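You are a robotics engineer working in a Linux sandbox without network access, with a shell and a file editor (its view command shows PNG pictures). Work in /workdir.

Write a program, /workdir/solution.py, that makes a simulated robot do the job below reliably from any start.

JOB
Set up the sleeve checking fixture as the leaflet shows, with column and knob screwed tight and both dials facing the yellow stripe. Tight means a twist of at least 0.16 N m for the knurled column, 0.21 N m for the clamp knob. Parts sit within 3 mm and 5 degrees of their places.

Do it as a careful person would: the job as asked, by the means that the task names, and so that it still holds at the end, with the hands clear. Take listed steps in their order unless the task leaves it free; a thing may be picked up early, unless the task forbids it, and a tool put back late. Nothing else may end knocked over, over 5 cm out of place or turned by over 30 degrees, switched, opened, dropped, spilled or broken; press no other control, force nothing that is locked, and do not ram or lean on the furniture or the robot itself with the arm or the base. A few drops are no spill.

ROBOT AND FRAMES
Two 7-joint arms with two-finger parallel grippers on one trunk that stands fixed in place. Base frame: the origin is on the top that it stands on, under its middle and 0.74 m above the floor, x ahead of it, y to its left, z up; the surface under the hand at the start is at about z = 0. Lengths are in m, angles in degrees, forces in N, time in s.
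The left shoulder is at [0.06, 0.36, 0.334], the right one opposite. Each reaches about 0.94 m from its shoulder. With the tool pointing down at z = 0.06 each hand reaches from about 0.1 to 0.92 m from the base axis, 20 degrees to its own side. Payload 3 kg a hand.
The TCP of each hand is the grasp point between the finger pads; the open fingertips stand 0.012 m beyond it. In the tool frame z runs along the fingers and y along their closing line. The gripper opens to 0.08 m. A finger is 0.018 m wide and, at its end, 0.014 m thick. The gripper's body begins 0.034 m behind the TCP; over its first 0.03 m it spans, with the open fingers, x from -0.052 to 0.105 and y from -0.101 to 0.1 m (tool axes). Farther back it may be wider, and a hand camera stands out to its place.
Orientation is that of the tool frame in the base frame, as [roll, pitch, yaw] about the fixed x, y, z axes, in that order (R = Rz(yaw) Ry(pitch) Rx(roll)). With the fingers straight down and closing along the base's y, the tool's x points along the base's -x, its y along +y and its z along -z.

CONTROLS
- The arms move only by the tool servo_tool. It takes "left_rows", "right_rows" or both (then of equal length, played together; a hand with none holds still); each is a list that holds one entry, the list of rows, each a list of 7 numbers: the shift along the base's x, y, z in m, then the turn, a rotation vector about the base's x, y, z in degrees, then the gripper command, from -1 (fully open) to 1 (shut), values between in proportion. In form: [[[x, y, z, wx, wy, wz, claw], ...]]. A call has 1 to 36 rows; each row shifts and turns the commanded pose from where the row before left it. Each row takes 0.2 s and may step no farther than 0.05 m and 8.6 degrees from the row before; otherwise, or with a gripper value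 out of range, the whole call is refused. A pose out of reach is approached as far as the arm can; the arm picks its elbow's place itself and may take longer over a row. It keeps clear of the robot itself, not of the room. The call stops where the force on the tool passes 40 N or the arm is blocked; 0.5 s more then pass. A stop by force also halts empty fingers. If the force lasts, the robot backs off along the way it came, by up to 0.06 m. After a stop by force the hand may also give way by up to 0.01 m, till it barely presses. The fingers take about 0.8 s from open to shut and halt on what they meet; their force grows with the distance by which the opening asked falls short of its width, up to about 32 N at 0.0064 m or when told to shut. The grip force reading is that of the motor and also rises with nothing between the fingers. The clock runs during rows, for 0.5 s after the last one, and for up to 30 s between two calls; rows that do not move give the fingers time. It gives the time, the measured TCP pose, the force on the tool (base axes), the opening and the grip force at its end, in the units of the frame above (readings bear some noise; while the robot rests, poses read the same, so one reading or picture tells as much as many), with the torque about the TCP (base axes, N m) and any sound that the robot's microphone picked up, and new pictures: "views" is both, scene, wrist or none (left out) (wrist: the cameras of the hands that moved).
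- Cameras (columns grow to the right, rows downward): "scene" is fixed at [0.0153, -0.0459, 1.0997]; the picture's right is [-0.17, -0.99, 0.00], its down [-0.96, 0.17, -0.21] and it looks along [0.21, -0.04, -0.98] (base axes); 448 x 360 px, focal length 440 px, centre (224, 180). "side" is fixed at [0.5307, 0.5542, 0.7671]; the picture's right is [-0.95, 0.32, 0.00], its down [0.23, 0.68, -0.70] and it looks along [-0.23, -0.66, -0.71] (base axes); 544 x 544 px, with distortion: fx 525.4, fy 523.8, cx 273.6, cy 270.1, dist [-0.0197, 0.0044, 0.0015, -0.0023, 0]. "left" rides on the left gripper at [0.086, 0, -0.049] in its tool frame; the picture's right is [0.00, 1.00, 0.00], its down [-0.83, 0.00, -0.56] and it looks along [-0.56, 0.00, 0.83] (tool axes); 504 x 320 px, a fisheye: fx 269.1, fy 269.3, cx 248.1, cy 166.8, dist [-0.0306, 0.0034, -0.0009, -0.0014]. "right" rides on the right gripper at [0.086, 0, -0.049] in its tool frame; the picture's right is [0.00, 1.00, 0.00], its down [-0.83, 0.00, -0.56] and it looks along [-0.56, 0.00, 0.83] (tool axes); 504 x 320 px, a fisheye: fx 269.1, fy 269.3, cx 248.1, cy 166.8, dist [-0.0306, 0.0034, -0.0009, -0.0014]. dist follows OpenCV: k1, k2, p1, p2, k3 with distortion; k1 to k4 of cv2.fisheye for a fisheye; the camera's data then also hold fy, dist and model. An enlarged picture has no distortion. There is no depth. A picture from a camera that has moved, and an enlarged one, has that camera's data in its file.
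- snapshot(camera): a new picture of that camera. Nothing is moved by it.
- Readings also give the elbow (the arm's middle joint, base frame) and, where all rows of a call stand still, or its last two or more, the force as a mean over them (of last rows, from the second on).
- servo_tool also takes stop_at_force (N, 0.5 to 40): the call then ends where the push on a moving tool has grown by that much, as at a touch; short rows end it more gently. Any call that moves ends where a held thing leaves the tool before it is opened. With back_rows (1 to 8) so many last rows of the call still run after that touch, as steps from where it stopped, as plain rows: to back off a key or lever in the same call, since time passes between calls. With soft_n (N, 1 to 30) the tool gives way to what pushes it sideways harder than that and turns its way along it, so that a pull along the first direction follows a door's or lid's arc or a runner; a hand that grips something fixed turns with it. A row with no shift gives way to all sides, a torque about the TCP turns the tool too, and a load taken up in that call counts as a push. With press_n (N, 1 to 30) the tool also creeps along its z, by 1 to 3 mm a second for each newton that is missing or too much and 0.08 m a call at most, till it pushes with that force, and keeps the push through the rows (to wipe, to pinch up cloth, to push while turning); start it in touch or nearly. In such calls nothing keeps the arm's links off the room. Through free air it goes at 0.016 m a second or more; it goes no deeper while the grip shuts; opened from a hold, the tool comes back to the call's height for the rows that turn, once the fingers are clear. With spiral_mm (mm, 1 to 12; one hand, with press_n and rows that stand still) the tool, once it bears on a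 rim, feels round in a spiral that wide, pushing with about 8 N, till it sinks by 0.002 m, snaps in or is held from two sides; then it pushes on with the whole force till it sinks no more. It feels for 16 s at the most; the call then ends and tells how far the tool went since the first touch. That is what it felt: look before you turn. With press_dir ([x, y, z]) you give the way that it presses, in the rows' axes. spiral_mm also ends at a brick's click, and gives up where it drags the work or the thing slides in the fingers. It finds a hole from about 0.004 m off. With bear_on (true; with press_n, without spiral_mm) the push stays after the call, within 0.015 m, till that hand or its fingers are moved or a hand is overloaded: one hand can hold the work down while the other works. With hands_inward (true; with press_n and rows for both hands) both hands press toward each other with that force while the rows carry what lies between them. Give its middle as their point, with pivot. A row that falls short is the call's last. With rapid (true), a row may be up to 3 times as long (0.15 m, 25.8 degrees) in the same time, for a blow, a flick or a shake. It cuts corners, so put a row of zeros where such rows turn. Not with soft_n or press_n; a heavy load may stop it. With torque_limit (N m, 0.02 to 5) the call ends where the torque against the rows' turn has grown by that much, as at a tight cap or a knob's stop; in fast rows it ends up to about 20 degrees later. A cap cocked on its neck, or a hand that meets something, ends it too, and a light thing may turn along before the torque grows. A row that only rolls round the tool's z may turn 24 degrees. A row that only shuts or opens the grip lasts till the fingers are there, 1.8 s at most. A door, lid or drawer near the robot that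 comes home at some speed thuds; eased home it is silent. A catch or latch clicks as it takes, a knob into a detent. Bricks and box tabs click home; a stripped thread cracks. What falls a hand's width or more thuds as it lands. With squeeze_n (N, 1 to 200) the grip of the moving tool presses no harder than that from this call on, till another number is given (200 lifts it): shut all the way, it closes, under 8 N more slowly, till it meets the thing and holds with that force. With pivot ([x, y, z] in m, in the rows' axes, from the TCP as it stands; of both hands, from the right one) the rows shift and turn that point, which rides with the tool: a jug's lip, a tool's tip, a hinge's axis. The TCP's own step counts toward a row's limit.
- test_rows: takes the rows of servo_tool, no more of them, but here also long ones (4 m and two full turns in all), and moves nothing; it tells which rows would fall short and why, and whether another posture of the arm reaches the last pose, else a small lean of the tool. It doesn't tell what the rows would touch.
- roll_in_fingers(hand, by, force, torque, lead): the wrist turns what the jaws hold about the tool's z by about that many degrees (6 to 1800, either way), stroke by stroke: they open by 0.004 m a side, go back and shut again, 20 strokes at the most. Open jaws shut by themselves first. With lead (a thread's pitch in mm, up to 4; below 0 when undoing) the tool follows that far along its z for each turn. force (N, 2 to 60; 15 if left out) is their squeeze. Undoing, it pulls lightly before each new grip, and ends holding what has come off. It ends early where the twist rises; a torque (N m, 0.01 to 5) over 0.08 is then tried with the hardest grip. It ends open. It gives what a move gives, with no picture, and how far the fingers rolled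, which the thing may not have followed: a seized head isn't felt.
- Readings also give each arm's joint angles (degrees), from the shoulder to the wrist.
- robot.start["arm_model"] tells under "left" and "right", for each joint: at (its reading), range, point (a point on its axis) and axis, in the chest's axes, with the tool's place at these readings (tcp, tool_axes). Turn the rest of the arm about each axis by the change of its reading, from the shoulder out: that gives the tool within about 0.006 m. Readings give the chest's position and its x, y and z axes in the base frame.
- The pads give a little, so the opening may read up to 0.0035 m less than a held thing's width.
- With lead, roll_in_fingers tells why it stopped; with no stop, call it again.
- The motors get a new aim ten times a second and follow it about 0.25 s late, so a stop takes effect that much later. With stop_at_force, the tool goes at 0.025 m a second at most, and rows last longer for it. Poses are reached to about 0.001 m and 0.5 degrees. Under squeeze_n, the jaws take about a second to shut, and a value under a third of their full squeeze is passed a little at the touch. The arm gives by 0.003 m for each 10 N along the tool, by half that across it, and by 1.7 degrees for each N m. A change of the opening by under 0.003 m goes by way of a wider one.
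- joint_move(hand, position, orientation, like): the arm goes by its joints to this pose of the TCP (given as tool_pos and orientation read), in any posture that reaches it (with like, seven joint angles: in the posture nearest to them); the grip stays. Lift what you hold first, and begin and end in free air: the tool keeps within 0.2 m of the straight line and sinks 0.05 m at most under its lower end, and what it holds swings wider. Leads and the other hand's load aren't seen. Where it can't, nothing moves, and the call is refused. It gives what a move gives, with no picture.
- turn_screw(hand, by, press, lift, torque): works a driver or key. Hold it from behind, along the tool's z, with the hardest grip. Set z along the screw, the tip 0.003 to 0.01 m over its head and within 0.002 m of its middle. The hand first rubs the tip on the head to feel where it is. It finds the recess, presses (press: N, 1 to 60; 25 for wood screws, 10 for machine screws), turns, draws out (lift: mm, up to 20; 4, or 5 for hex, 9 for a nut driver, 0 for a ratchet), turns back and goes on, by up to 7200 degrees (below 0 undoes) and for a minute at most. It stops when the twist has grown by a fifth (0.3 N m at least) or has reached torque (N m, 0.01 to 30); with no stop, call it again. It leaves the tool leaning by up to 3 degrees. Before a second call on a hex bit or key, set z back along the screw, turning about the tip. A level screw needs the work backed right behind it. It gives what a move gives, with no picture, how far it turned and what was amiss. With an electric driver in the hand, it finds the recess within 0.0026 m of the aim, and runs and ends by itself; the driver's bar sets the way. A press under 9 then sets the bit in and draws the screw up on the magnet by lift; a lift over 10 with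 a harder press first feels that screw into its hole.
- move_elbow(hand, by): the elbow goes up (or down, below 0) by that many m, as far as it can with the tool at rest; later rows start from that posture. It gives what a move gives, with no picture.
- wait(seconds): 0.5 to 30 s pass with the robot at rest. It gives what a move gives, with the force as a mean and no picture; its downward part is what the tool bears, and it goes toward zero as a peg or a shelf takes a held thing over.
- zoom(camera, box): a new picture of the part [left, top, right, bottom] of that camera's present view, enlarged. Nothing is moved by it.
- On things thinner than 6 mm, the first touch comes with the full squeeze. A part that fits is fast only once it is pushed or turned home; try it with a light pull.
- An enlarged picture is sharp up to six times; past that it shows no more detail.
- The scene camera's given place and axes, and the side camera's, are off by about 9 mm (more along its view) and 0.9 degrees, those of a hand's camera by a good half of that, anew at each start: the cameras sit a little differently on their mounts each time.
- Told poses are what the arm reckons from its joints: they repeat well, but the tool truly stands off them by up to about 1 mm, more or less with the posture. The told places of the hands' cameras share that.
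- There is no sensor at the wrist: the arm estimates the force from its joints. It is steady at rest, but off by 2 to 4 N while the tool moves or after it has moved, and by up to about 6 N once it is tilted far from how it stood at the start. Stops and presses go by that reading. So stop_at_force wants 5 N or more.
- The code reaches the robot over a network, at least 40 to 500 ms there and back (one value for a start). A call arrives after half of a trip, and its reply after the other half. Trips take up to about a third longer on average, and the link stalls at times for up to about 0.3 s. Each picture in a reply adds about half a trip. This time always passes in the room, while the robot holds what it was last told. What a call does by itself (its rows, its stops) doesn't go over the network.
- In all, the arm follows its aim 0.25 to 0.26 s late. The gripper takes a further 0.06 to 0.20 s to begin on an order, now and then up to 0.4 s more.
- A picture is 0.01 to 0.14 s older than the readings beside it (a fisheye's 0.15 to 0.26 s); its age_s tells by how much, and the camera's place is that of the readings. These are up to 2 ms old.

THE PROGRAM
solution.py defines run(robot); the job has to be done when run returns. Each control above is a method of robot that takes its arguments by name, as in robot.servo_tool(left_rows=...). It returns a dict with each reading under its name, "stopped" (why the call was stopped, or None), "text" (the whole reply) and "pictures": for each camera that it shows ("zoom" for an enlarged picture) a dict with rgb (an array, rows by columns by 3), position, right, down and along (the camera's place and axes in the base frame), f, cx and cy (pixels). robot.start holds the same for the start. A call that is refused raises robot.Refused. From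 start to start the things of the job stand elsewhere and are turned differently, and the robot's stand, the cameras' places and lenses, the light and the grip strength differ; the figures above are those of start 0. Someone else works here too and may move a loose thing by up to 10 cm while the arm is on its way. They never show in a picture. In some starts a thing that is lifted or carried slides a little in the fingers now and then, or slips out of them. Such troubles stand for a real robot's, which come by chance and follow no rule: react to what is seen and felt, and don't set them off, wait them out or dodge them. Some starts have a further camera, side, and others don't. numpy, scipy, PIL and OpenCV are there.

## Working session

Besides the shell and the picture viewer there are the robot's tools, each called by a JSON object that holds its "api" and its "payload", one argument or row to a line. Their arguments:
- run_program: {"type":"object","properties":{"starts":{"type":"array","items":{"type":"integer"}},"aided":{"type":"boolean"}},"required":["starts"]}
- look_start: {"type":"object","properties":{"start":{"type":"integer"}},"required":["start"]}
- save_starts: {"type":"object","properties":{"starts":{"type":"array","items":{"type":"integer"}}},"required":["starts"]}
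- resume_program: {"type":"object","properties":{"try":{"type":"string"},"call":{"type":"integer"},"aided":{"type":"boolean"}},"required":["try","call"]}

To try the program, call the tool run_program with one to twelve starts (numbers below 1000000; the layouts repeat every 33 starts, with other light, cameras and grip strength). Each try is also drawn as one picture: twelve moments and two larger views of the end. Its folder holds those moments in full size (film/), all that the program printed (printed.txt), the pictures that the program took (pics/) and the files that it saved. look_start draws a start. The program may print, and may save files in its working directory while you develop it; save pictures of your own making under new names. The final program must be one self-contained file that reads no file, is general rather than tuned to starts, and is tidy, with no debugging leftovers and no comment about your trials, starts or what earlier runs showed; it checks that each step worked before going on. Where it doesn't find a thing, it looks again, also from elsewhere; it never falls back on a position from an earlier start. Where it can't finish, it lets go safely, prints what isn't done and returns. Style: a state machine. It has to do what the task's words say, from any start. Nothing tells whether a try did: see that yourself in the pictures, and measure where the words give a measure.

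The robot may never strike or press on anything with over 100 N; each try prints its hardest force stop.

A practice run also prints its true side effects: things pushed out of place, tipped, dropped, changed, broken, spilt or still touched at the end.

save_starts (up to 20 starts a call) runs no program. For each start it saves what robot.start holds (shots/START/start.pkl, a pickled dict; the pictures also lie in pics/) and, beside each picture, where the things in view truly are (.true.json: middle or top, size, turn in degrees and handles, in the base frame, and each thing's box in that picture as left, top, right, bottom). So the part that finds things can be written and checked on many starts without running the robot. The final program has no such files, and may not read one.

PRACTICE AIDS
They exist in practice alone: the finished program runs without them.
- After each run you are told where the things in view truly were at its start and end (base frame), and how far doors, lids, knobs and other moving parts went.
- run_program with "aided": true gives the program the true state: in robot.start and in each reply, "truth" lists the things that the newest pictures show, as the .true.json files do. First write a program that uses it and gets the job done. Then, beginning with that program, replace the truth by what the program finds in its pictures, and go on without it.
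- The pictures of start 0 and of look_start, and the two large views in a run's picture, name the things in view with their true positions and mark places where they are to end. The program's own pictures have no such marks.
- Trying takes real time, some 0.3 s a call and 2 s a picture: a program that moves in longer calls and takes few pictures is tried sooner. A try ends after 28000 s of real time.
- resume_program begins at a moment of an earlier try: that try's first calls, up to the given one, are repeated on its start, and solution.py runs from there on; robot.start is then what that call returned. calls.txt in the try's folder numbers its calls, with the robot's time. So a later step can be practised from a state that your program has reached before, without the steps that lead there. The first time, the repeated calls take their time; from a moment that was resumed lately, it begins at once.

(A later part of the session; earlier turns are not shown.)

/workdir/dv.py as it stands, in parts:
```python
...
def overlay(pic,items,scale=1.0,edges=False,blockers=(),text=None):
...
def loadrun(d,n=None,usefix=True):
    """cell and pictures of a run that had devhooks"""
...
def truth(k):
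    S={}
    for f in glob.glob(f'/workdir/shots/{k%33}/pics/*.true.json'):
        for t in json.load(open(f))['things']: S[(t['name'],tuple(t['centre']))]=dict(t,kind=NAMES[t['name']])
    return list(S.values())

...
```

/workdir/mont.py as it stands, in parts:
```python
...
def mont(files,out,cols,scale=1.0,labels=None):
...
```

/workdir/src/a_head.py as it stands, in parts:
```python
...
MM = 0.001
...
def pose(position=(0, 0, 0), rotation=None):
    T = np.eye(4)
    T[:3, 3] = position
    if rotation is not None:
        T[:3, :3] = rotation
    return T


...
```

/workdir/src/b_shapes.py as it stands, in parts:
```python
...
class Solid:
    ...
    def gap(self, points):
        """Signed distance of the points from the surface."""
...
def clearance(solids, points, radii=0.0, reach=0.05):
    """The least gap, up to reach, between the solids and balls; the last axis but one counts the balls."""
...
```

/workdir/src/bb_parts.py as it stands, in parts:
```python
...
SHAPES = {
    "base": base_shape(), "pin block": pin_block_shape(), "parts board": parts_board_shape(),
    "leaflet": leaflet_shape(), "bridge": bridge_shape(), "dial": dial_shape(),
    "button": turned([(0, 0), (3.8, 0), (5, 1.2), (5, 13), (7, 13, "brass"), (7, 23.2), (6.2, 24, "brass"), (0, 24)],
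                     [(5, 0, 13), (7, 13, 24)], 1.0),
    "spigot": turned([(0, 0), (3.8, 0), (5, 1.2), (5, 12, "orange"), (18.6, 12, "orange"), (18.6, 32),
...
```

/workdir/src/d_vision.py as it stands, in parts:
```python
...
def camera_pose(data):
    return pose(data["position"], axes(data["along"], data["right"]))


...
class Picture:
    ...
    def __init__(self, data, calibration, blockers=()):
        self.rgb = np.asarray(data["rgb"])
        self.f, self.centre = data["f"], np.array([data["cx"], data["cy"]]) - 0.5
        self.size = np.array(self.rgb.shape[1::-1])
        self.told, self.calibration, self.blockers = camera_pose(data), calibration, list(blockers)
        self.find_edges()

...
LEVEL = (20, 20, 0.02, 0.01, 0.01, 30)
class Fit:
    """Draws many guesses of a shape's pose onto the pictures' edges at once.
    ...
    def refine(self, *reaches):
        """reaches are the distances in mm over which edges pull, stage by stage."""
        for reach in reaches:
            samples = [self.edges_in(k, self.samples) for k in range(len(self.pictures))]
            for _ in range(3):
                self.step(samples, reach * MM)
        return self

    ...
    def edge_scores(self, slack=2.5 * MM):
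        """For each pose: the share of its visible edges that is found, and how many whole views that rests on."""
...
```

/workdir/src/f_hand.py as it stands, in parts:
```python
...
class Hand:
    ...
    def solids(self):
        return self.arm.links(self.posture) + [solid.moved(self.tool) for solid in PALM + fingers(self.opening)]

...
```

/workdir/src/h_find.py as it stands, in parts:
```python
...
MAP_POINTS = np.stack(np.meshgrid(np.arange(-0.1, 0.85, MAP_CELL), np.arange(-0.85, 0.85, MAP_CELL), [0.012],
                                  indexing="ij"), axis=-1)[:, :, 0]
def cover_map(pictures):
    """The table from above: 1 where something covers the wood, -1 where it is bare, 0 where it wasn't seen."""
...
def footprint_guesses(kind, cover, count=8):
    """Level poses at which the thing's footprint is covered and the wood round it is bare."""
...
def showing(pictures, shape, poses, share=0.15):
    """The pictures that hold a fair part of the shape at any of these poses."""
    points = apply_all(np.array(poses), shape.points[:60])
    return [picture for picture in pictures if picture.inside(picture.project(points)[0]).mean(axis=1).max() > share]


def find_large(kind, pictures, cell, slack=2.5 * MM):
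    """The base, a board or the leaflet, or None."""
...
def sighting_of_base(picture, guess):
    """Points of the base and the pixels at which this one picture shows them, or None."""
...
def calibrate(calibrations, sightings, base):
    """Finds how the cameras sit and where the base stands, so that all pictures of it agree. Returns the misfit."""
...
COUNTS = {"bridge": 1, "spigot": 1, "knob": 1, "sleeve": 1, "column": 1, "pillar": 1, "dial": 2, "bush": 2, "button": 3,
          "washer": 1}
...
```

```bash
cd /workdir && cat src/h_find.py; for f in devhooks.py exp.py dv.py t2.py fake.py mont.py; do echo "## $f"; cat $f; done
```

```text
# ---------------------------------------------------------------- finding the base, the boards and the leaflet

FOOTPRINTS = {"base": ((-58, 50), (-128, 128)), "pin block": ((-92, 92), (-95, 95)),
              "parts board": ((-122, 122), (-120, 120)), "leaflet": ((-96, 52), (-210, 210))}
MAP_CELL = 6 * MM
MAP_POINTS = np.stack(np.meshgrid(np.arange(-0.1, 0.85, MAP_CELL), np.arange(-0.85, 0.85, MAP_CELL), [0.012],
                                  indexing="ij"), axis=-1)[:, :, 0]


def cover_map(pictures):
    """The table from above: 1 where something covers the wood, -1 where it is bare, 0 where it wasn't seen."""
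    covered, seen = np.zeros((2, *MAP_POINTS.shape[:2]), np.float32)
    for picture in pictures:
        shown = picture.shows(MAP_POINTS)
        bare = picture.colours[picture.index(picture.project(MAP_POINTS)[0])] == WOOD
        covered += shown * np.where(bare, -1, 1)
        seen += shown
    return covered / np.maximum(seen, 1)


def footprint_guesses(kind, cover, count=8):
    """Level poses at which the thing's footprint is covered and the wood round it is bare."""
    footprint = box(*FOOTPRINTS[kind], (-100, 100))
    ticks = np.arange(-45, 46) * MAP_CELL
    around = np.stack(np.meshgrid(ticks, ticks, [0], indexing="ij"), axis=-1)[:, :, 0]
    yaws = np.arange(0, 360, 8)
    responses = []
    for yaw in yaws:
        gap = footprint.gap(around @ turn(Z, yaw))
        within, without = (gap < 0) & (gap > -0.03), (gap >= 0) & (gap < 0.015)
        responses.append(cv2.filter2D(cover, -1, (within / within.sum() - without / without.sum()).astype(np.float32),
                                      borderType=cv2.BORDER_CONSTANT))
    best, best_yaw = np.max(responses, axis=0), yaws[np.argmax(responses, axis=0)]
    guesses = []
    for _ in range(count):
        at = np.unravel_index(best.argmax(), best.shape)
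        T = pose(MAP_POINTS[at] * [1, 1, 0], turn(Z, best_yaw[at]))
        middle = footprint.pose[:3, 3]
        guesses += [T @ pose(middle, turn(Z, quarter)) @ pose(-middle) for quarter in (0, 90, 180, 270)]
        best[np.linalg.norm(MAP_POINTS - MAP_POINTS[at], axis=-1) < 0.02] = -np.inf
    return np.array(guesses)


def showing(pictures, shape, poses, share=0.15):
    """The pictures that hold a fair part of the shape at any of these poses."""
    points = apply_all(np.array(poses), shape.points[:60])
    return [picture for picture in pictures if picture.inside(picture.project(points)[0]).mean(axis=1).max() > share]


def find_large(kind, pictures, cell, slack=2.5 * MM):
    """The base, a board or the leaflet, or None."""
    shape = SHAPES[kind]
    cover = cover_map(pictures)
    cover[clearance([solid for thing in cell.things for solid in thing.solids()],
                    MAP_POINTS[..., None, :] * [1, 1, 0.3]) < 8 * MM] = -1
    guesses = footprint_guesses(kind, cover)
    fit = Fit(shape, guesses, showing(pictures, shape, guesses, 0.25), cell.solids(), LEVEL, samples=150)
    fit.refine(12, 6, 3).keep(4, slack).refine(3, 1.5, 0.7).keep(1, slack)
    return Thing(kind, fit.poses[0]) if fit.score[0] > 0.3 else None


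def sighting_of_base(picture, guess):
    """Points of the base and the pixels at which this one picture shows them, or None."""
    shape = SHAPES["base"]
    offsets = np.arange(-12, 13, 6) * MM
    fit = Fit(shape, [shifted(guess, [x, y, 0]) for x in offsets for y in offsets], [picture], spread=(20, 20, 10, 2, 2, 3))
    fit.refine(4, 2).keep(3)
    fit.samples = 600
    fit.refine(1, 0.4).keep(1)
    points = MM * np.array([(x, y, BASE_TOP) for x in (-45, 0, 35) for y in (-70, 0, 70)])
    return (points, picture.project(apply(fit.as_seen(0)[0], points))[0]) if fit.score[0] > 0.5 else None


def calibrate(calibrations, sightings, base):
    """Finds how the cameras sit and where the base stands, so that all pictures of it agree. Returns the misfit."""
    start = base.pose.copy()

    def misfits(values):
        base.pose = start @ nudge(np.r_[values[:2], 0, 0, 0, values[2]])
        rows = []
        for calibration, own in zip(calibrations, values[3:].reshape(-1, 9)):
            calibration.mount_fix, calibration.offset = nudge(own[:6]), own[6:]
            rows.append(own / np.repeat([0.008, 0.012, 0.0005], 3))
        for picture, points, pixels in sightings:
            found, depth = picture.project(apply(base.pose, points))
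            rows.append(((found - pixels) * depth[:, None] / picture.f).ravel() / VIEW_ERROR)
        return np.concatenate(rows)

    best = least_squares(misfits, np.zeros(3 + 9 * len(calibrations)), loss="soft_l1", x_scale=0.01).x
    return np.abs(misfits(best)[9 * len(calibrations):]).mean() * VIEW_ERROR


# ---------------------------------------------------------------- finding the loose parts

COUNTS = {"bridge": 1, "spigot": 1, "knob": 1, "sleeve": 1, "column": 1, "pillar": 1, "dial": 2, "bush": 2, "button": 3,
          "washer": 1}
PIN_LENGTHS = {"button": 13, "spigot": 12, "pillar": 12, "bush": 11}
GOOD_FIT = 0.45


def leanings(*rings):
    """Rotations that lean z by each (degrees, count) ring's angle, in count directions."""
    return np.array([turn(heading(360 * k / count), degrees) for degrees, count in rings for k in range(count)])


ANY_WAY = leanings((0, 1), (30, 6), (60, 8), (90, 16), (180, 1))
FACE_UP = turn(Y, 90)

# Patches of colour that betray a part: kind, classes, least and greatest half width in mm, height of their middle
BLOBS = [("button", [BRASS, GLARE], 3.5, 12, 19), ("bush", [BRASS, GLARE], 3.5, 14, 15), ("spigot", [ORANGE], 6, 26, 24),
         ("knob", [RED], 6, 24, 12), ("column", [DARK], 6, 16, 30), ("column", [DARK, PALE, GLARE], 9, 16, 30),
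         ("pillar", [DARK, PALE, GLARE], 5, 12, 42)]

# Round rims that betray a part: kind, radius, the rim's pose on the part, the ways in which it may lean
RIMS = [("sleeve", 28, pose(30 * MM * Z), leanings((0, 1), (30, 6), (80, 12))),
        ("washer", 13, pose(8 * MM * Z), leanings((0, 1), (33, 8))),
        ("column", 13, pose(60 * MM * Z), leanings((0, 1))),
        ("pillar", 10, pose(72 * MM * Z), leanings((0, 1))),
        ("dial", 21.5, pose(DIAL_CENTRE * MM * Z - 9 * MM * X, FACE_UP.T), leanings((0, 1), (28, 8), (52, 12)))]


def ground_under(point, cell):
    """The height of the table, board or base under a point."""
    tops = [solid.pose[2, 3] + solid.half[2] for thing in cell.of_kind("base", "pin block", "parts board")
            for solid in thing.solids() if solid.gap(np.r_[point[:2], solid.pose[2, 3]]) < 0]
    return max(tops, default=0.0)


def resting(shape, rotation, anchor, picture, pixel, cell):
    """The pose in which the shape, so turned, rests with its anchor point seen at the pixel."""
    rise = -((shape.skin - anchor) @ rotation[2]).min()
    ground = ground_under(picture.on_level(pixel, rise + 0.01), cell)
    return pose(picture.on_level(pixel, rise + ground) - rotation @ anchor, rotation)


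def peaks(values, apart, least):
    """Pixels of the local maxima of a map, highest first."""
    apart = int(apart) | 1
    tops = np.argwhere((values >= cv2.dilate(values, np.ones((apart, apart), np.uint8))) & (values > least))
    return tops[np.argsort(-values[tuple(tops.T)])][:, ::-1]


def millimetre(picture):
    """About how many pixels a millimetre on the table spans."""
    return MM * picture.f / distance(picture.on_level(picture.size / 2, 0.015), picture.eye)


def blob_sites(picture, classes, least, most):
    scale = millimetre(picture)
    mask = np.isin(picture.colours, classes).astype(np.uint8)
    outlines = cv2.findContours(mask, cv2.RETR_CCOMP, cv2.CHAIN_APPROX_SIMPLE)[0]
    for outline in outlines:
        if cv2.contourArea(outline) < np.pi * (6 * scale) ** 2:
            cv2.drawContours(mask, [outline], -1, 1, cv2.FILLED)
    width = cv2.GaussianBlur(cv2.distanceTransform(np.pad(mask, 1), cv2.DIST_L2, 5)[1:-1, 1:-1], (0, 0), scale) / scale
    return [pixel for pixel in peaks(width, 12 * scale, least * 0.8) if width[pixel[1], pixel[0]] < most]


def rim_sites(picture, radius, height, rotations, free):
    """Pixels at which circles of this radius have their middle, each with the way that it leans."""
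    scale = millimetre(picture) / 2
    points = picture.on_level(picture.edges[free], height)
    along = picture.on_level((picture.edges + picture.edge_normals[:, ::-1] * [-1, 1])[free], height) - points
    planes = unit(np.cross(points - picture.eye, along))
    size = picture.size // 2
    votes = np.zeros((len(rotations), size[1], size[0]), np.float32)
    for layer, rotation in zip(votes, rotations):
        inward = radius * MM * unit(planes - np.outer(planes @ rotation[:, 2], rotation[:, 2]))
        pixels = picture.project(np.vstack([points + inward, points - inward]))[0]
        pixels = np.rint(pixels[picture.inside(pixels)] / 2).astype(int)
        np.add.at(layer, (pixels[:, 1], pixels[:, 0]), 1)
        blur = (0.6 + 0.04 * radius) * scale
        layer[:] = cv2.GaussianBlur(layer, (0, 0), blur) * blur ** 2 / (2 * radius * scale)
    best = votes.max(axis=0)
    return [(2 * pixel, rotations[np.argsort(-votes[:, pixel[1], pixel[0]])[:3]])
            for pixel in peaks(best, 1.2 * radius * scale, 0.2)[:5]]


def bridge_guesses(picture, cell):
    count, labels, stats, _ = cv2.connectedComponentsWithStats((picture.colours == BLUE).astype(np.uint8))
    for label in np.flatnonzero(stats[:, cv2.CC_STAT_AREA] > 250 * millimetre(picture) ** 2)[1:]:
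        points = picture.on_level(np.argwhere(labels == label)[::7, ::-1], 0.018)
        points = points[picture.shows(points, [solid for thing in cell.of_kind("leaflet") for solid in thing.solids()])]
        if len(points) > 30:
            middle = points.mean(axis=0)
            along = np.linalg.svd(points - middle, full_matrices=False)[2][0]
            reach = (points - middle) @ along
            yield middle, [pose(middle + along * (end - 0.092 * np.sign(end)), axes(Z, np.cross(along, Z)) @ lean)
                           @ pose(-6 * MM * Z) for end in (reach.min(), reach.max())
                           for lean in (np.eye(3), turn(X, 15), turn(X, -15), turn(Y, 25), turn(Y, -25), turn(Y, 90))]


def sites(kind, picture, cell):
    """Places in a picture that may show a part of this kind, each with guesses of its pose."""
    shape = SHAPES[kind]
    taken = cell.fixed + [solid for thing in cell.things if thing.kind not in ("base", "pin block", "parts board")
                          for solid in thing.solids()]
    if kind == "bridge":
        yield from bridge_guesses(picture, cell)
    for _, classes, least, most, height in (blob for blob in BLOBS if blob[0] == kind):
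        for pixel in blob_sites(picture, classes, least, most):
            place = picture.on_level(pixel, 0.025)
            if picture.shows(place[None], taken)[0]:
                yield place, [resting(shape, R, height * MM * Z, picture, pixel, cell) for R in ANY_WAY]
    for _, radius, rim, rotations in (rim for rim in RIMS if rim[0] == kind):
        height = 0.008 + (0.018 if kind == "dial" else rim[2, 3])
        free = picture.shows(picture.on_level(picture.edges, 0.004), taken)
        for pixel, leans in rim_sites(picture, radius, height, rotations, free):
            guesses = [resting(shape, R @ rim[:3, :3].T, rim[:3, 3], picture, pixel, cell) for R in leans]
            yield picture.on_level(pixel, height), guesses + [T @ flipped(kind) for T in guesses]


def about_dial(axis, degrees):
    return pose(DIAL_CENTRE * MM * Z, turn(axis, degrees)) @ pose(-DIAL_CENTRE * MM * Z)


def flipped(kind):
    """The turn that puts a part the other way up in the same room."""
    middle = SHAPES[kind].middle
    return about_dial(Z, 180) if kind == "dial" else pose(middle, turn(X, 180)) @ pose(-middle)


def best_fit(kind, guesses, pictures, blockers):
    """The pose, near one of the guesses, that suits the pictures best, and its score."""
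    shape = SHAPES[kind]
    pictures = showing(pictures, shape, guesses)[-4:]
    fit = Fit(shape, guesses, pictures, blockers, samples=60).refine(4, 2).keep(4)
    if kind == "dial" and fit.score[0] > 0.15:
        spins = [T @ about_dial(X, degrees) for T in fit.poses[:2] for degrees in range(0, 360, 12)]
        fit = Fit(shape, spins, pictures, blockers).refine(2).keep(4)
    if fit.score[0] > 0.15:
        fit.samples = 200
        fit.refine(1.5, 0.7).keep(1)
    return fit.poses[0], fit.score[0]


def settled(thing, pictures, cell):
    """A pose that stands flat on what is under it, if the pictures bear that out; else the pose as it is."""
    shape, T = thing.shape, thing.pose
    up = min(((X, -X) if thing.kind == "dial" else (Z, -Z)), key=lambda axis: angle(T[:3, :3] @ axis, Z))
    if angle(T[:3, :3] @ up, Z) > 14:
        return T
    rotation = aligning(T[:3, :3] @ up, Z) @ T[:3, :3]
    ground = ground_under(thing.middle, cell)
    height = -((shape.skin - shape.middle) @ rotation[2]).min()
    levels = {0.0, ground, ground - PIN_LENGTHS.get(thing.kind, 0) * MM}
    guesses = [pose(np.r_[thing.middle[:2], level + height] - rotation @ shape.middle, rotation)
               for level in levels if abs(level + height - thing.middle[2]) < 7 * MM and level >= 0]
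    if not guesses:
        return T
    pictures, blockers = showing(pictures, shape, guesses)[-4:], cell.solids(but=[thing])
    flat = Fit(shape, guesses, pictures, blockers, LEVEL, samples=200).refine(2, 1, 0.5).keep(1)
    loose = Fit(shape, [T], pictures, blockers, samples=200).refine(1, 0.5).keep(1)
    return flat.poses[0] if flat.score[0] > 0.93 * loose.score[0] - 0.01 else T


def overlaps(thing, cell):
    others = [solid for other in cell.things if other.kind in COUNTS and other is not thing for solid in other.solids()]
    points = apply(thing.pose, thing.shape.skin)[:, None]
    return (clearance(others, points) < -2 * MM).mean() > 0.06 or any(
        solid.gap(other.middle) < -2 * MM for other in cell.things if other.kind in COUNTS and other is not thing
        for solid in thing.solids())


def missing_kinds(cell):
    return [kind for kind, count in COUNTS.items() if len(cell.of_kind(kind)) < count]


def find_parts(pictures, cell):
    """Adds the missing parts that the pictures show to the cell, the clearest first; returns them."""
    candidates = []
    for kind in missing_kinds(cell):
        tried = []
        for picture in pictures:
            for place, guesses in sites(kind, picture, cell):
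                if all(distance(place, other) > (0.004 if score < GOOD_FIT else 0.012) for other, score in tried):
                    T, score = best_fit(kind, guesses, pictures, cell.solids())
                    tried.append((place, score))
                    candidates.append((score, Thing(kind, T)))
    found = []
    for score, thing in sorted(candidates, key=lambda candidate: -candidate[0]):
        if score > GOOD_FIT and thing.kind in missing_kinds(cell) and not overlaps(thing, cell):
            thing.pose = settled(thing, pictures, cell)
            cell.things.append(thing)
            found.append(thing)
    return found
## devhooks.py
import builtins
_LOG=open('log.txt','w')
def log(*a): builtins.print(*a,file=_LOG,flush=True)
import pickle,time
_si=Setback.__init__
def _init(s,*a): log('   SETBACK',*a); _si(s,*a)
Setback.__init__=_init
PICLOG=[]
_cp=Cell.picture
def _picture(s,hand,target,radius):
    p=_cp(s,hand,target,radius); PICLOG.append(dict(hand=hand.name,target=target,readings={k:v for k,v in hand.readings.items() if k.startswith(('left_','right_'))},fix=hand.calibration.mount_fix.copy(),offset=hand.calibration.offset.copy()))
    p.n=len(PICLOG)-1
    pickle.dump(PICLOG,open('piclog.pkl','wb')); return p
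Cell.picture=_picture
## exp.py
def run(robot):
    t0=time.time(); c=Cell(robot); c.rise(); P=[]
    for k,y in enumerate(np.linspace(0.6,-0.6,7)):
        for x in (0.13,0.33,0.53)[::1-2*(k%2)]:
            P.append(c.look(np.array([x,y,0.01]),0.145,0.42,(86,70,55)))
    P=[p for p in P if p]
    for h in c.hands: h.calibration.learn_wood([p for p in P if p.calibration is h.calibration])
    base=find_large('base',P,c,20*MM); c.things.append(base); S=[]
    for h in c.hands[::-1]:
        own=[]
        for span,els in ((0.42,(86,)),(0.23,(55,65)),(0.25,(55,65)),(0.25,(55,65)),(0.26,(86,75)),(0.4,(55,65))):
            p=c.look(apply(base.pose,[0,0,0.022]),min(0.125,0.4*span),span,els,own[1:],base,[h])
            if p is None: log('none',h.name,span); continue
            own.append(p); s=sighting_of_base(p,base.pose)
            h.call('wait',seconds=1.0); p2=c.picture(h,apply(base.pose,[0,0,0.022]),min(0.125,0.4*span)); s2=sighting_of_base(p2,base.pose)
            if s and s2: S.append((p2,*s2)); log(h.name,span,'told moved',((p2.eye-p.eye)*1e3).round(2),'seen moved',((p2.on_level(s2[1],0.022)-p.on_level(s[1],0.022)).mean(0)*1e3).round(2))
            else: log('no fit',h.name,span)
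    e=calibrate([h.calibration for h in c.hands],S,base)
    for p,pts,px in S: log(p.eye.round(2),((p.on_level(px,0.022)-apply(base.pose,pts)).mean(0)*1e3).round(2))
    log(e,base.pose[:3,3],[(h.calibration.mount_fix[:3,3]*1e3).round(1) for h in c.hands])
    print('real',round(time.time()-t0),round(time.process_time()),len(S),round(e*1e3,2))
## dv.py
# offline helpers
import glob,json,os,sys,pickle,time
exec(''.join(open(f).read() for f in sorted(glob.glob('/workdir/src/*.py'))))
from mont import mont
def loadpic(f,cal=None,blockers=()):
    c=json.load(open(f[:-3]+'json')); c['rgb']=cv2.imread(f)[...,::-1].copy()
    if cal is None: cal=Calibration()
    if isinstance(cal,np.ndarray): cal=Calibration(cal)
    return Picture(c,cal,blockers)
def overlay(pic,items,scale=1.0,edges=False,blockers=(),text=None):
    im=cv2.resize(pic.rgb[...,::-1].copy(),None,fx=scale,fy=scale,interpolation=cv2.INTER_CUBIC)
    if edges:
        for u in pic.edges:
            x,y=np.rint((u+0.5)*scale-0.5).astype(int)
            if 0<=x<im.shape[1] and 0<=y<im.shape[0]: im[y,x]=(255,255,0)
    for shape,T in items:
        f=Fit(shape,[T],[pic],blockers); p,d,w=f.edges_in(0,5000); W,away,_,_=f.match(0,p,d); u=pic.project(W)[0][0]
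        for ui,wi,ri in zip(u,w[0],away[0]):
            x,y=np.rint((ui+0.5)*scale-0.5).astype(int)
            if wi>0: cv2.rectangle(im,(x,y),(x+(scale>1.4),y+(scale>1.4)),(0,255,0) if ri<0.3*MM+f.pixel_size(0)[0,0] else (255,0,255),-1)
    if text: cv2.putText(im,text,(3,32),0,0.5,(0,255,255),1)
    return im
PAL=np.array([(60,110,160),(200,200,200),(40,40,40),(0,220,220),(0,120,255),(0,0,200),(255,60,0),(0,200,0),(255,0,255)],np.uint8)
class Stub:
    def __init__(s,k): s.start=pickle.load(open(f'/workdir/shots/{k%33}/start.pkl','rb'))
def loadrun(d,n=None,usefix=True):
    """cell and pictures of a run that had devhooks"""
    k=int(d.split('start')[1]); c=Cell(Stub(k)); L=pickle.load(open(d+'/piclog.pkl','rb')); fs=sorted(glob.glob(d+'/pics/*zoom.png'),key=lambda f:int(os.path.basename(f).split('_')[0])); pics=[]
    H={h.name:h for h in c.hands}
    for i,(f,l) in enumerate(zip(fs,L)):
        if usefix: H[l['hand']].calibration.mount_fix=l['fix']; H[l['hand']].calibration.offset=l.get('offset',np.zeros(3))
        if n is not None and (i>=n if isinstance(n,int) else i not in n): continue
        c.hands[0].readings.update(l['readings']); p=loadpic(f,H[l['hand']].calibration,[s for h in c.hands for s in h.solids()]); p.hand=l['hand']; p.n=i; p.target=l['target']; p.tool=H[l['hand']].tool; pics.append(p)
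    for h in c.hands:
        own=[loadpic0(f) for f,l in zip(fs[:21],L) if l['hand']==h.name]
        if own: h.calibration.learn_wood(own)
    return c,pics
class loadpic0:
    def __init__(s,f): s.rgb=cv2.imread(f)[...,::-1]
NAMES={'rest button':'button','centring spigot':'spigot','guide pillar':'pillar','master sleeve':'sleeve','gauge bridge':'bridge','thick washer':'washer','stem bush':'bush','dial gauge':'dial','knurled column':'column','clamp knob':'knob','fixture leaflet':'leaflet','gauge parts board':'parts board','pin block':'pin block'}
def truth(k):
    S={}
    for f in glob.glob(f'/workdir/shots/{k%33}/pics/*.true.json'):
        for t in json.load(open(f))['things']: S[(t['name'],tuple(t['centre']))]=dict(t,kind=NAMES[t['name']])
    return list(S.values())

def tilt(t): return angle(t.pose[:3,2],Z)
def report(c,k):
    tr=truth(k); bad=0
    for t in tr:
        if t['kind'] not in COUNTS: continue
        m=[(distance(x.middle,t['centre']),x) for x in c.of_kind(t['kind'])]
        d,x=min(m,key=lambda v:v[0]) if m else (9,None)
        if d>0.004 or abs(tilt(x)-t['tilt'])>6 and abs(180-tilt(x)-t['tilt'])>6 or (tilt(x)>150 and t['kind'] not in('bridge','washer')): print('   ',t['kind'],t['centre'],t['tilt'],'MISSING' if d>0.03 else f'err {((x.middle-t["centre"])*1e3).round(1)} tilt {tilt(x):.0f}')
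    for x in c.things:
        if x.kind in COUNTS and not any(t['kind']==x.kind and distance(x.middle,t['centre'])<0.03 for t in tr): print('    FALSE',x.kind,x.middle.round(3))
## t2.py
from dv import *
import cProfile,pstats
def go(d):
    k=int(d.split('start')[1]); c,P=loadrun(d); t=time.time()
    base=find_large('base',P[:21],c,20*MM); c.things.append(base)
    S=[(p,*s) for p in (P[22::2] or showing(P,base.shape,[base.pose],0.5)) for s in [sighting_of_base(p,base.pose)] if s]
    e=calibrate([h.calibration for h in c.hands],S,base); P=P[:21]
    print(k,len(S),round(e*1e3,2),[(h.calibration.offset*1e3).round(1) for h in c.hands],round(time.time()-t))
    for kind in ('parts board','pin block','leaflet'):
        x=find_large(kind,P,c,5*MM)
        if x: c.things.append(x)
        else: print('no',kind)
    t=time.time(); find_parts(P,c); print('  time',round(time.time()-t,1)); report(c,k)
if len(sys.argv)>1:
    cProfile.run('go("runs/015_start0")','tmp/prof'); pstats.Stats('tmp/prof').sort_stats('cumtime').print_stats(22)
else:
  for d in sorted(glob.glob('runs/01[35]_start*')): go(d)
## fake.py
# kinematic stand-in for the robot, for offline planning checks
from dv import *
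class Fake:
    class Refused(Exception): pass
    def __init__(s,k=0):
        s.start=pickle.load(open(f'/workdir/shots/{k}/start.pkl','rb')); s.r=dict(s.start); s.log=[]
        s.arms={h:Arm(s.start['arm_model'][h],np.array(s.start['chest position'])) for h in ('left','right')}
    def set(s,h,q):
        T=s.arms[h].chain(q[None])[2][0]
        s.r[h+'_joint angles']=np.degrees(q).tolist(); s.r[h+'_tool_pos']=T[:3,3].tolist(); s.r[h+'_orientation']=Rotation.from_matrix(T[:3,:3]).as_euler('xyz',degrees=True).tolist()
        s.r['stopped']=None; return dict(s.r)
    def joint_move(s,hand,position,orientation,like): s.log.append((hand,np.round(like))); return s.set(hand,np.radians(like))
    def servo_tool(s,**k):
        for h in s.arms:
            if h+'_rows' in k:
                q=np.radians(s.r[h+'_joint angles'])[None]; T=s.arms[h].chain(q)[2][0]
                for row in k[h+'_rows'][0]:
                    T=pose(T[:3,3]+row[:3],Rotation.from_rotvec(np.radians(row[3:6])).as_matrix()@T[:3,:3]); q=s.arms[h].solve(T[None],q,8,0)[0]
                s.r[h+'_finger_gap']=(1-row[6])*0.04
                return s.set(h,q[0])
    def wait(s,seconds): return dict(s.r)
    def zoom(s,camera,box):
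        return {'pictures':{'zoom':dict(s.start['pictures'][camera],rgb=np.zeros((64,64,3),np.uint8))}}
## mont.py
import sys,cv2,numpy as np
def mont(files,out,cols,scale=1.0,labels=None):
    ims=[cv2.imread(f) if isinstance(f,str) else f for f in files]
    ims=[cv2.resize(i,None,fx=scale,fy=scale,interpolation=cv2.INTER_CUBIC if scale>1 else cv2.INTER_AREA) for i in ims]
    h=max(i.shape[0] for i in ims); w=max(i.shape[1] for i in ims)
    rows=(len(ims)+cols-1)//cols
    M=np.zeros((rows*h,cols*w,3),np.uint8)
    for k,i in enumerate(ims):
        i=i.copy()
        if labels: cv2.putText(i,str(labels[k]),(3,14),0,0.5,(0,255,0),1)
        M[k//cols*h:k//cols*h+i.shape[0],k%cols*w:k%cols*w+i.shape[1]]=i
    cv2.imwrite(out,M)
if __name__=='__main__':
    import os
    mont(sys.argv[4:],sys.argv[1],int(sys.argv[2]),float(sys.argv[3]),[os.path.basename(f) for f in sys.argv[4:]])
```

View /workdir/start0/pics/000_scene.png

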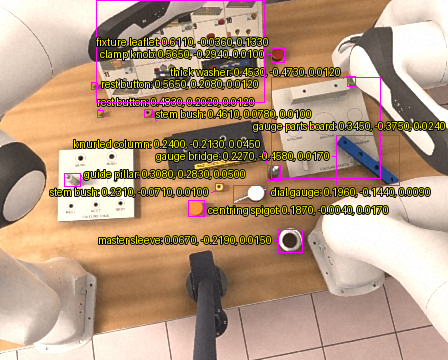

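View /workdir/tmp/leaf.png

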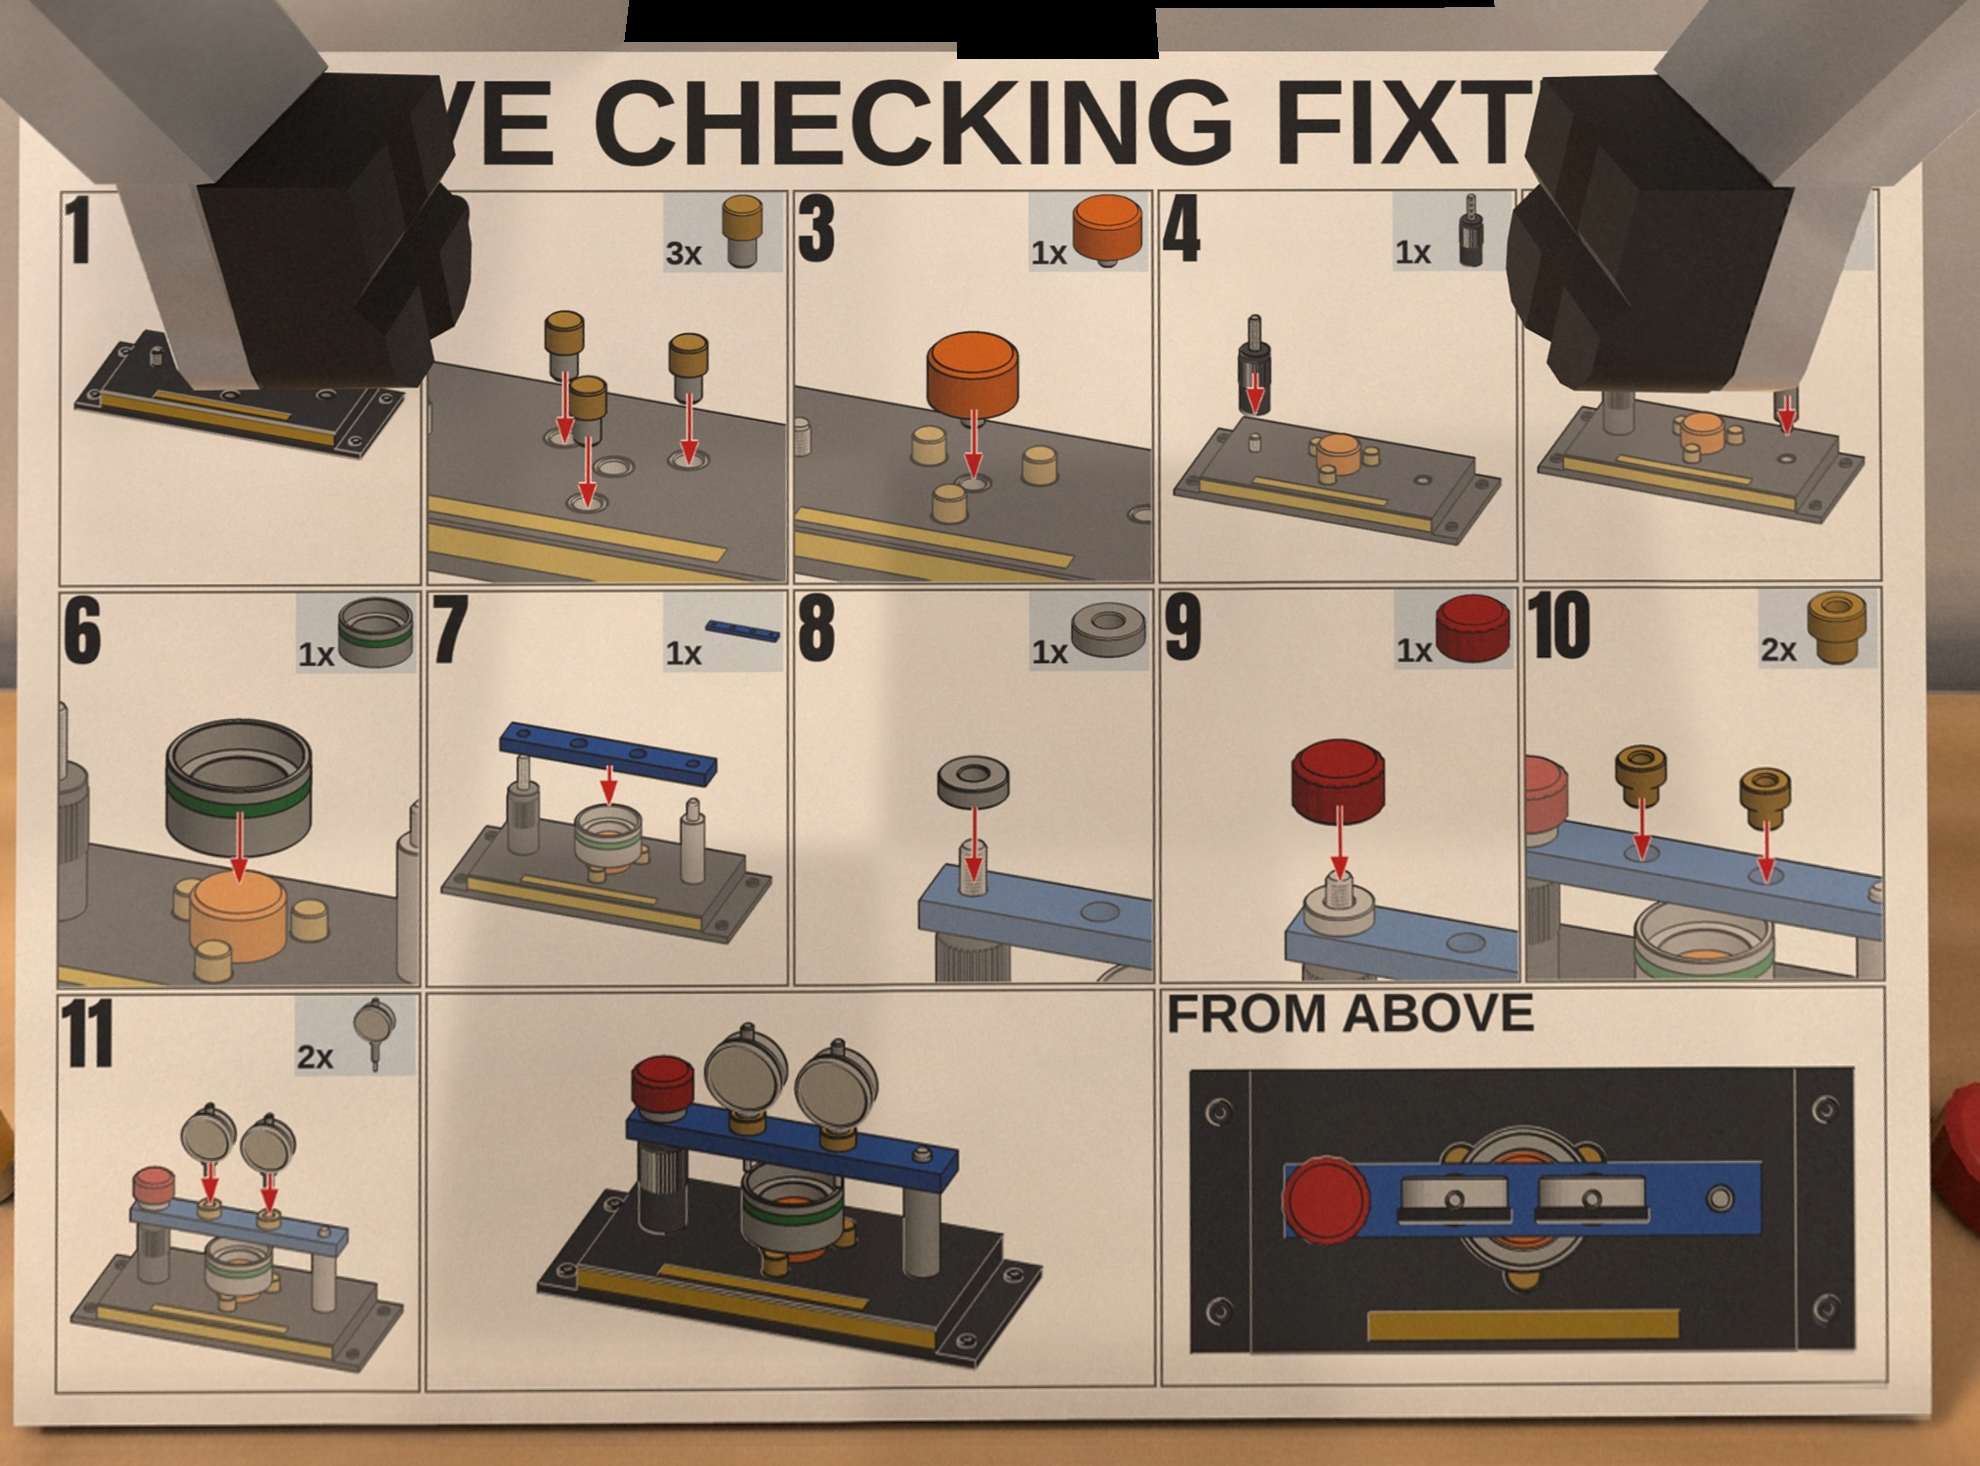

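```bash
cd /workdir && git add -A >/dev/null 2>&1; git commit -qm "finder wip" ; cat > t1.py <<'EOF'
from dv import *
d='runs/015_start26'; k=26
c,P=loadrun(d)
print([h.calibration.wood for h in c.hands])
base=find_large('base',P[:21],c,20*MM); c.things.append(base); print(base.pose.round(3))
S=[(p,*s) for p in P[22::2] for s in [sighting_of_base(p,base.pose)] if s]
e=calibrate([h.calibration for h in c.hands],S,base); P=P[:21]; print(base.pose.round(3),e,[ (h.calibration.mount_fix.round(4),h.calibration.offset) for h in c.hands])
cov=cover_map(P); cv2.imwrite('tmp/a.png',cv2.resize(((cov+1)*127).astype(np.uint8)[::-1,::-1],None,fx=4,fy=4,interpolation=cv2.INTER_NEAREST))
for kind in ('parts board','pin block','leaflet'):
    x=find_large(kind,P,c,5*MM); print(kind,x and x.pose[:3,3])
    if x: c.things.append(x)
print([ (t['name'],t['centre']) for t in truth(k) if t['kind'] not in COUNTS])
EOF
python3 t1.py
```

```text
[array([0.22580552, 0.33542585, 5.0360765 ], dtype=float32), array([0.28551078, 0.3615713 , 4.7722454 ], dtype=float32)]
[[ 1.     0.008 -0.     0.289]
 [-0.008  1.    -0.    -0.13 ]
 [ 0.     0.     1.    -0.   ]
 [ 0.     0.     0.     1.   ]]
[[ 1.     0.006 -0.     0.29 ]
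 [-0.006  1.    -0.    -0.129]
 [ 0.     0.     1.    -0.   ]
 [ 0.     0.     0.     1.   ]] 0.000260661637469068 [(array([[ 1.00e+00,  4.00e-04,  7.30e-03, -2.00e-03],
       [-4.00e-04,  1.00e+00, -5.00e-04, -1.80e-03],
       [-7.30e-03,  5.00e-04,  1.00e+00, -1.15e-02],
       [ 0.00e+00,  0.00e+00,  0.00e+00,  1.00e+00]]), array([3.30938229e-05, 9.02170850e-04, 1.31064416e-04])), (array([[ 1.00e+00,  2.60e-03,  3.30e-03,  0.00e+00],
       [-2.60e-03,  1.00e+00,  4.00e-04, -1.00e-04],
       [-3.30e-03, -4.00e-04,  1.00e+00, -1.12e-02],
       [ 0.00e+00,  0.00e+00,  0.00e+00,  1.00e+00]]), array([-3.30938160e-05, -9.02170633e-04, -4.97054866e-04]))]
parts board None
pin block None
leaflet None
[('fixture leaflet', [0.564, -0.13, 0.133]), ('gauge parts board', [0.293, -0.454, 0.024])]bash: git: command not found
```

View /workdir/tmp/a.png

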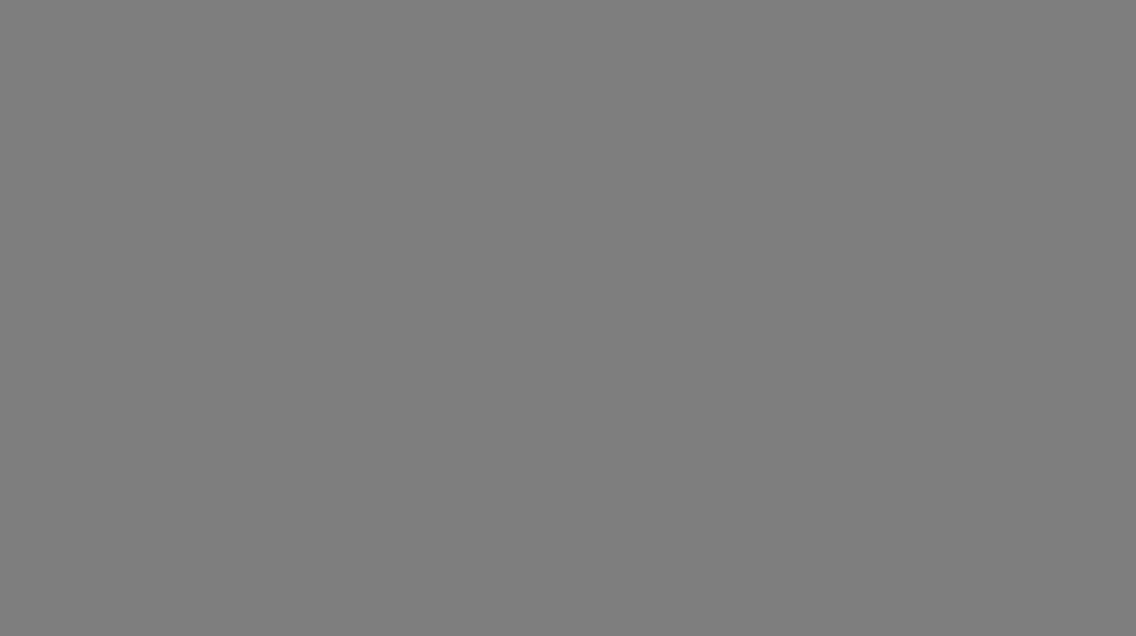

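```bash
cd /workdir && cat >> t1.py <<'EOF'
for kind in ('parts board','pin block','leaflet'):
    shape=SHAPES[kind]; cover=cover_map(P)
    cover[clearance([solid for thing in c.things for solid in thing.solids()], MAP_POINTS[..., None, :] * [1, 1, 0.3]) < 8 * MM] = -1
    g=footprint_guesses(kind,cover); print(kind,g[::4,:2,3].round(3).tolist())
    pics=showing(P,shape,g,0.25); print(len(pics))
    f=Fit(shape,g,pics,c.solids(),LEVEL,samples=150); f.refine(12,6,3); print(f.edge_scores(5*MM), f.poses[:,:3,3].round(3)[:4])
EOF
python3 t1.py | tail -42
```

```text
[[ 1.     0.008 -0.     0.289]
 [-0.008  1.    -0.    -0.13 ]
 [ 0.     0.     1.    -0.   ]
 [ 0.     0.     0.     1.   ]]
[[ 1.     0.006 -0.     0.29 ]
 [-0.006  1.    -0.    -0.129]
 [ 0.     0.     1.    -0.   ]
 [ 0.     0.     0.     1.   ]] 0.000260661637469068 [(array([[ 1.00e+00,  4.00e-04,  7.30e-03, -2.00e-03],
       [-4.00e-04,  1.00e+00, -5.00e-04, -1.80e-03],
       [-7.30e-03,  5.00e-04,  1.00e+00, -1.15e-02],
       [ 0.00e+00,  0.00e+00,  0.00e+00,  1.00e+00]]), array([3.30938229e-05, 9.02170850e-04, 1.31064416e-04])), (array([[ 1.00e+00,  2.60e-03,  3.30e-03,  0.00e+00],
       [-2.60e-03,  1.00e+00,  4.00e-04, -1.00e-04],
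       [-3.30e-03, -4.00e-04,  1.00e+00, -1.12e-02],
       [ 0.00e+00,  0.00e+00,  0.00e+00,  1.00e+00]]), array([-3.30938160e-05, -9.02170633e-04, -4.97054866e-04]))]
parts board None
pin block None
leaflet None
[('fixture leaflet', [0.564, -0.13, 0.133]), ('gauge parts board', [0.293, -0.454, 0.024])]
parts board [[0.104, -0.13], [0.464, -0.13], [0.104, -0.154], [0.464, -0.154], [0.464, -0.106], [0.104, -0.106], [0.104, -0.178], [0.464, -0.178]]
8
(array([0., 0., 0., 0., 0., 0., 0., 0., 0., 0., 0., 0., 0., 0., 0., 0., 0.,
       0., 0., 0., 0., 0., 0., 0., 0., 0., 0., 0., 0., 0., 0., 0.]), array([0., 0., 0., 0., 0., 0., 0., 0., 0., 0., 0., 0., 0., 0., 0., 0., 0.,
       0., 0., 0., 0., 0., 0., 0., 0., 0., 0., 0., 0., 0., 0., 0.])) [[ 0.104 -0.13   0.   ]
 [ 0.104 -0.13   0.   ]
 [ 0.104 -0.13   0.   ]
 [ 0.104 -0.13   0.   ]]
pin block [[0.134, -0.136], [0.134, -0.112], [0.44, -0.16], [0.44, -0.136], [0.44, -0.112], [0.134, -0.16], [0.134, -0.088], [0.44, -0.088]]
7
(array([0., 0., 0., 0., 0., 0., 0., 0., 0., 0., 0., 0., 0., 0., 0., 0., 0.,
       0., 0., 0., 0., 0., 0., 0., 0., 0., 0., 0., 0., 0., 0., 0.]), array([0., 0., 0., 0., 0., 0., 0., 0., 0., 0., 0., 0., 0., 0., 0., 0., 0.,
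       0., 0., 0., 0., 0., 0., 0., 0., 0., 0., 0., 0., 0., 0., 0.])) [[ 0.134 -0.136  0.   ]
 [ 0.134 -0.136  0.   ]
 [ 0.134 -0.136  0.   ]
 [ 0.134 -0.136  0.   ]]
leaflet [[0.44, -0.214], [0.44, -0.19], [0.44, -0.166], [0.44, -0.142], [0.44, -0.118], [0.44, -0.094], [0.44, -0.07], [0.44, -0.046]]
4
(array([0., 0., 0., 0., 0., 0., 0., 0., 0., 0., 0., 0., 0., 0., 0., 0., 0.,
       0., 0., 0., 0., 0., 0., 0., 0., 0., 0., 0., 0., 0., 0., 0.]), array([0., 0., 0., 0., 0., 0., 0., 0., 0., 0., 0., 0., 0., 0., 0., 0., 0.,
       0., 0., 0., 0., 0., 0., 0., 0., 0., 0., 0., 0., 0., 0., 0.])) [[ 0.44  -0.214  0.   ]
 [ 0.418 -0.192  0.   ]
 [ 0.396 -0.214  0.   ]
 [ 0.418 -0.236  0.   ]]
```

```bash
cd /workdir && mkdir -p bak && cp -r src bak/src_$(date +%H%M) && python3 - <<'EOF'
import re
p='src/d_vision.py'; s=open(p).read()
s=s.replace("""        self.told, self.calibration, self.blockers = camera_pose(data), calibration, list(blockers)
""","""        self.told, self.calibration = camera_pose(data), calibration
        self.blockers = [solid for solid in blockers if solid.gap(self.told[:3, 3]) > 20 * MM]
""")
open(p,'w').write(s)
EOF
cat > t1.py <<'EOF'
from dv import *
def prep(d):
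    k=int(d.split('start')[1]); c,P=loadrun(d)
    base=find_large('base',P[:21],c,20*MM); c.things.append(base)
    S=[(p,*s) for p in (P[22::2] or showing(P,base.shape,[base.pose],0.5)) for s in [sighting_of_base(p,base.pose)] if s]
    e=calibrate([h.calibration for h in c.hands],S,base); P=P[:21]
    for kind in ('parts board','pin block','leaflet'):
        x=find_large(kind,P,c,5*MM)
        if x: c.things.append(x)
        else: print('no',kind)
    return k,c,P
if __name__=='__main__':
    k,c,P=prep('runs/015_start0')
    print(P[0].size,P[0].f)
    mont([overlay(p,[(t.shape,t.pose) for t in c.things],1,text=str(i)) for i,p in enumerate(P)],'tmp/a.png',6,0.66)
    for t in truth(0): print(t)
EOF
python3 t1.py
```

```text
[504 504] 653.3
{'name': 'rest button', 'centre': [0.171, -0.06, 0.012], 'size': [0.014, 0.014, 0.024], 'yaw': -28.0, 'tilt': 0, 'foot_top_z': [0.0, 0.024], 'kind': 'button'}
{'name': 'rest button', 'centre': [0.483, 0.202, 0.012], 'size': [0.014, 0.014, 0.024], 'yaw': 168.0, 'tilt': 0, 'foot_top_z': [0.0, 0.024], 'box': [413, 19, 430, 33], 'kind': 'button'}
{'name': 'rest button', 'centre': [0.565, 0.208, 0.012], 'size': [0.014, 0.014, 0.024], 'yaw': -107.0, 'tilt': 0, 'foot_top_z': [0.0, 0.024], 'kind': 'button'}
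{'name': 'centring spigot', 'centre': [0.187, -0.004, 0.017], 'size': [0.037, 0.037, 0.034], 'yaw': -80.0, 'tilt': 0, 'foot_top_z': [0.0, 0.034], 'kind': 'spigot'}
{'name': 'guide pillar', 'centre': [0.308, 0.283, 0.05], 'size': [0.02, 0.02, 0.088], 'yaw': -97.0, 'tilt': 0, 'foot_top_z': [0.006, 0.094], 'box': [445, -77, 490, -33], 'kind': 'pillar'}
{'name': 'master sleeve', 'centre': [0.067, -0.219, 0.015], 'size': [0.056, 0.056, 0.03], 'yaw': 56.0, 'tilt': 0, 'foot_top_z': [0.0, 0.03], 'kind': 'sleeve'}
{'name': 'gauge bridge', 'centre': [0.227, -0.458, 0.017], 'size': [0.184, 0.028, 0.012], 'yaw': -139.0, 'tilt': 8, 'foot_top_z': [0.0, 0.034], 'box': [12, -70, 39, -44], 'kind': 'bridge'}
{'name': 'thick washer', 'centre': [0.453, -0.473, 0.012], 'size': [0.026, 0.026, 0.008], 'yaw': -103.0, 'tilt': 0, 'foot_top_z': [0.008, 0.016], 'box': [2, 24, 18, 44], 'kind': 'washer'}
{'name': 'stem bush', 'centre': [0.461, 0.078, 0.01], 'size': [0.02, 0.02, 0.02], 'yaw': -121.0, 'tilt': 0, 'foot_top_z': [0.0, 0.02], 'box': [340, -15, 359, 3], 'kind': 'bush'}
{'name': 'dial gauge', 'centre': [0.196, -0.144, 0.009], 'size': [0.044, 0.018, 0.092], 'yaw': 12.0, 'tilt': 90, 'foot_top_z': [0.0, 0.018], 'kind': 'dial'}
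{'name': 'stem bush', 'centre': [0.231, -0.071, 0.01], 'size': [0.02, 0.02, 0.02], 'yaw': -106.0, 'tilt': 0, 'foot_top_z': [0.0, 0.02], 'kind': 'bush'}
{'name': 'dial gauge', 'centre': [0.405, -0.554, 0.009], 'size': [0.044, 0.018, 0.092], 'yaw': -85.0, 'tilt': 90, 'foot_top_z': [0.0, 0.018], 'box': [-30, -12, 11, 55], 'kind': 'dial'}
{'name': 'knurled column', 'centre': [0.24, -0.213, 0.045], 'size': [0.026, 0.026, 0.089], 'yaw': -146.0, 'tilt': 0, 'foot_top_z': [0.0, 0.089], 'kind': 'column'}
{'name': 'clamp knob', 'centre': [0.565, -0.294, 0.01], 'size': [0.033, 0.033, 0.019], 'yaw': -63.0, 'tilt': 0, 'foot_top_z': [0.0, 0.019], 'box': [80, 59, 102, 86], 'kind': 'knob'}
{'name': 'fixture leaflet', 'centre': [0.611, -0.036, 0.133], 'size': [0.42, 0.193, 0.265], 'yaw': -90.0, 'tilt': 0, 'foot_top_z': [0.0, 0.265], 'box': [46, 51, 473, 256], 'kind': 'leaflet'}
{'name': 'gauge parts board', 'centre': [0.345, -0.375, 0.024], 'size': [0.24, 0.244, 0.048], 'yaw': -90.0, 'tilt': 0, 'foot_top_z': [0.0, 0.048], 'box': [-32, -117, 158, 64], 'kind': 'parts board'}
```

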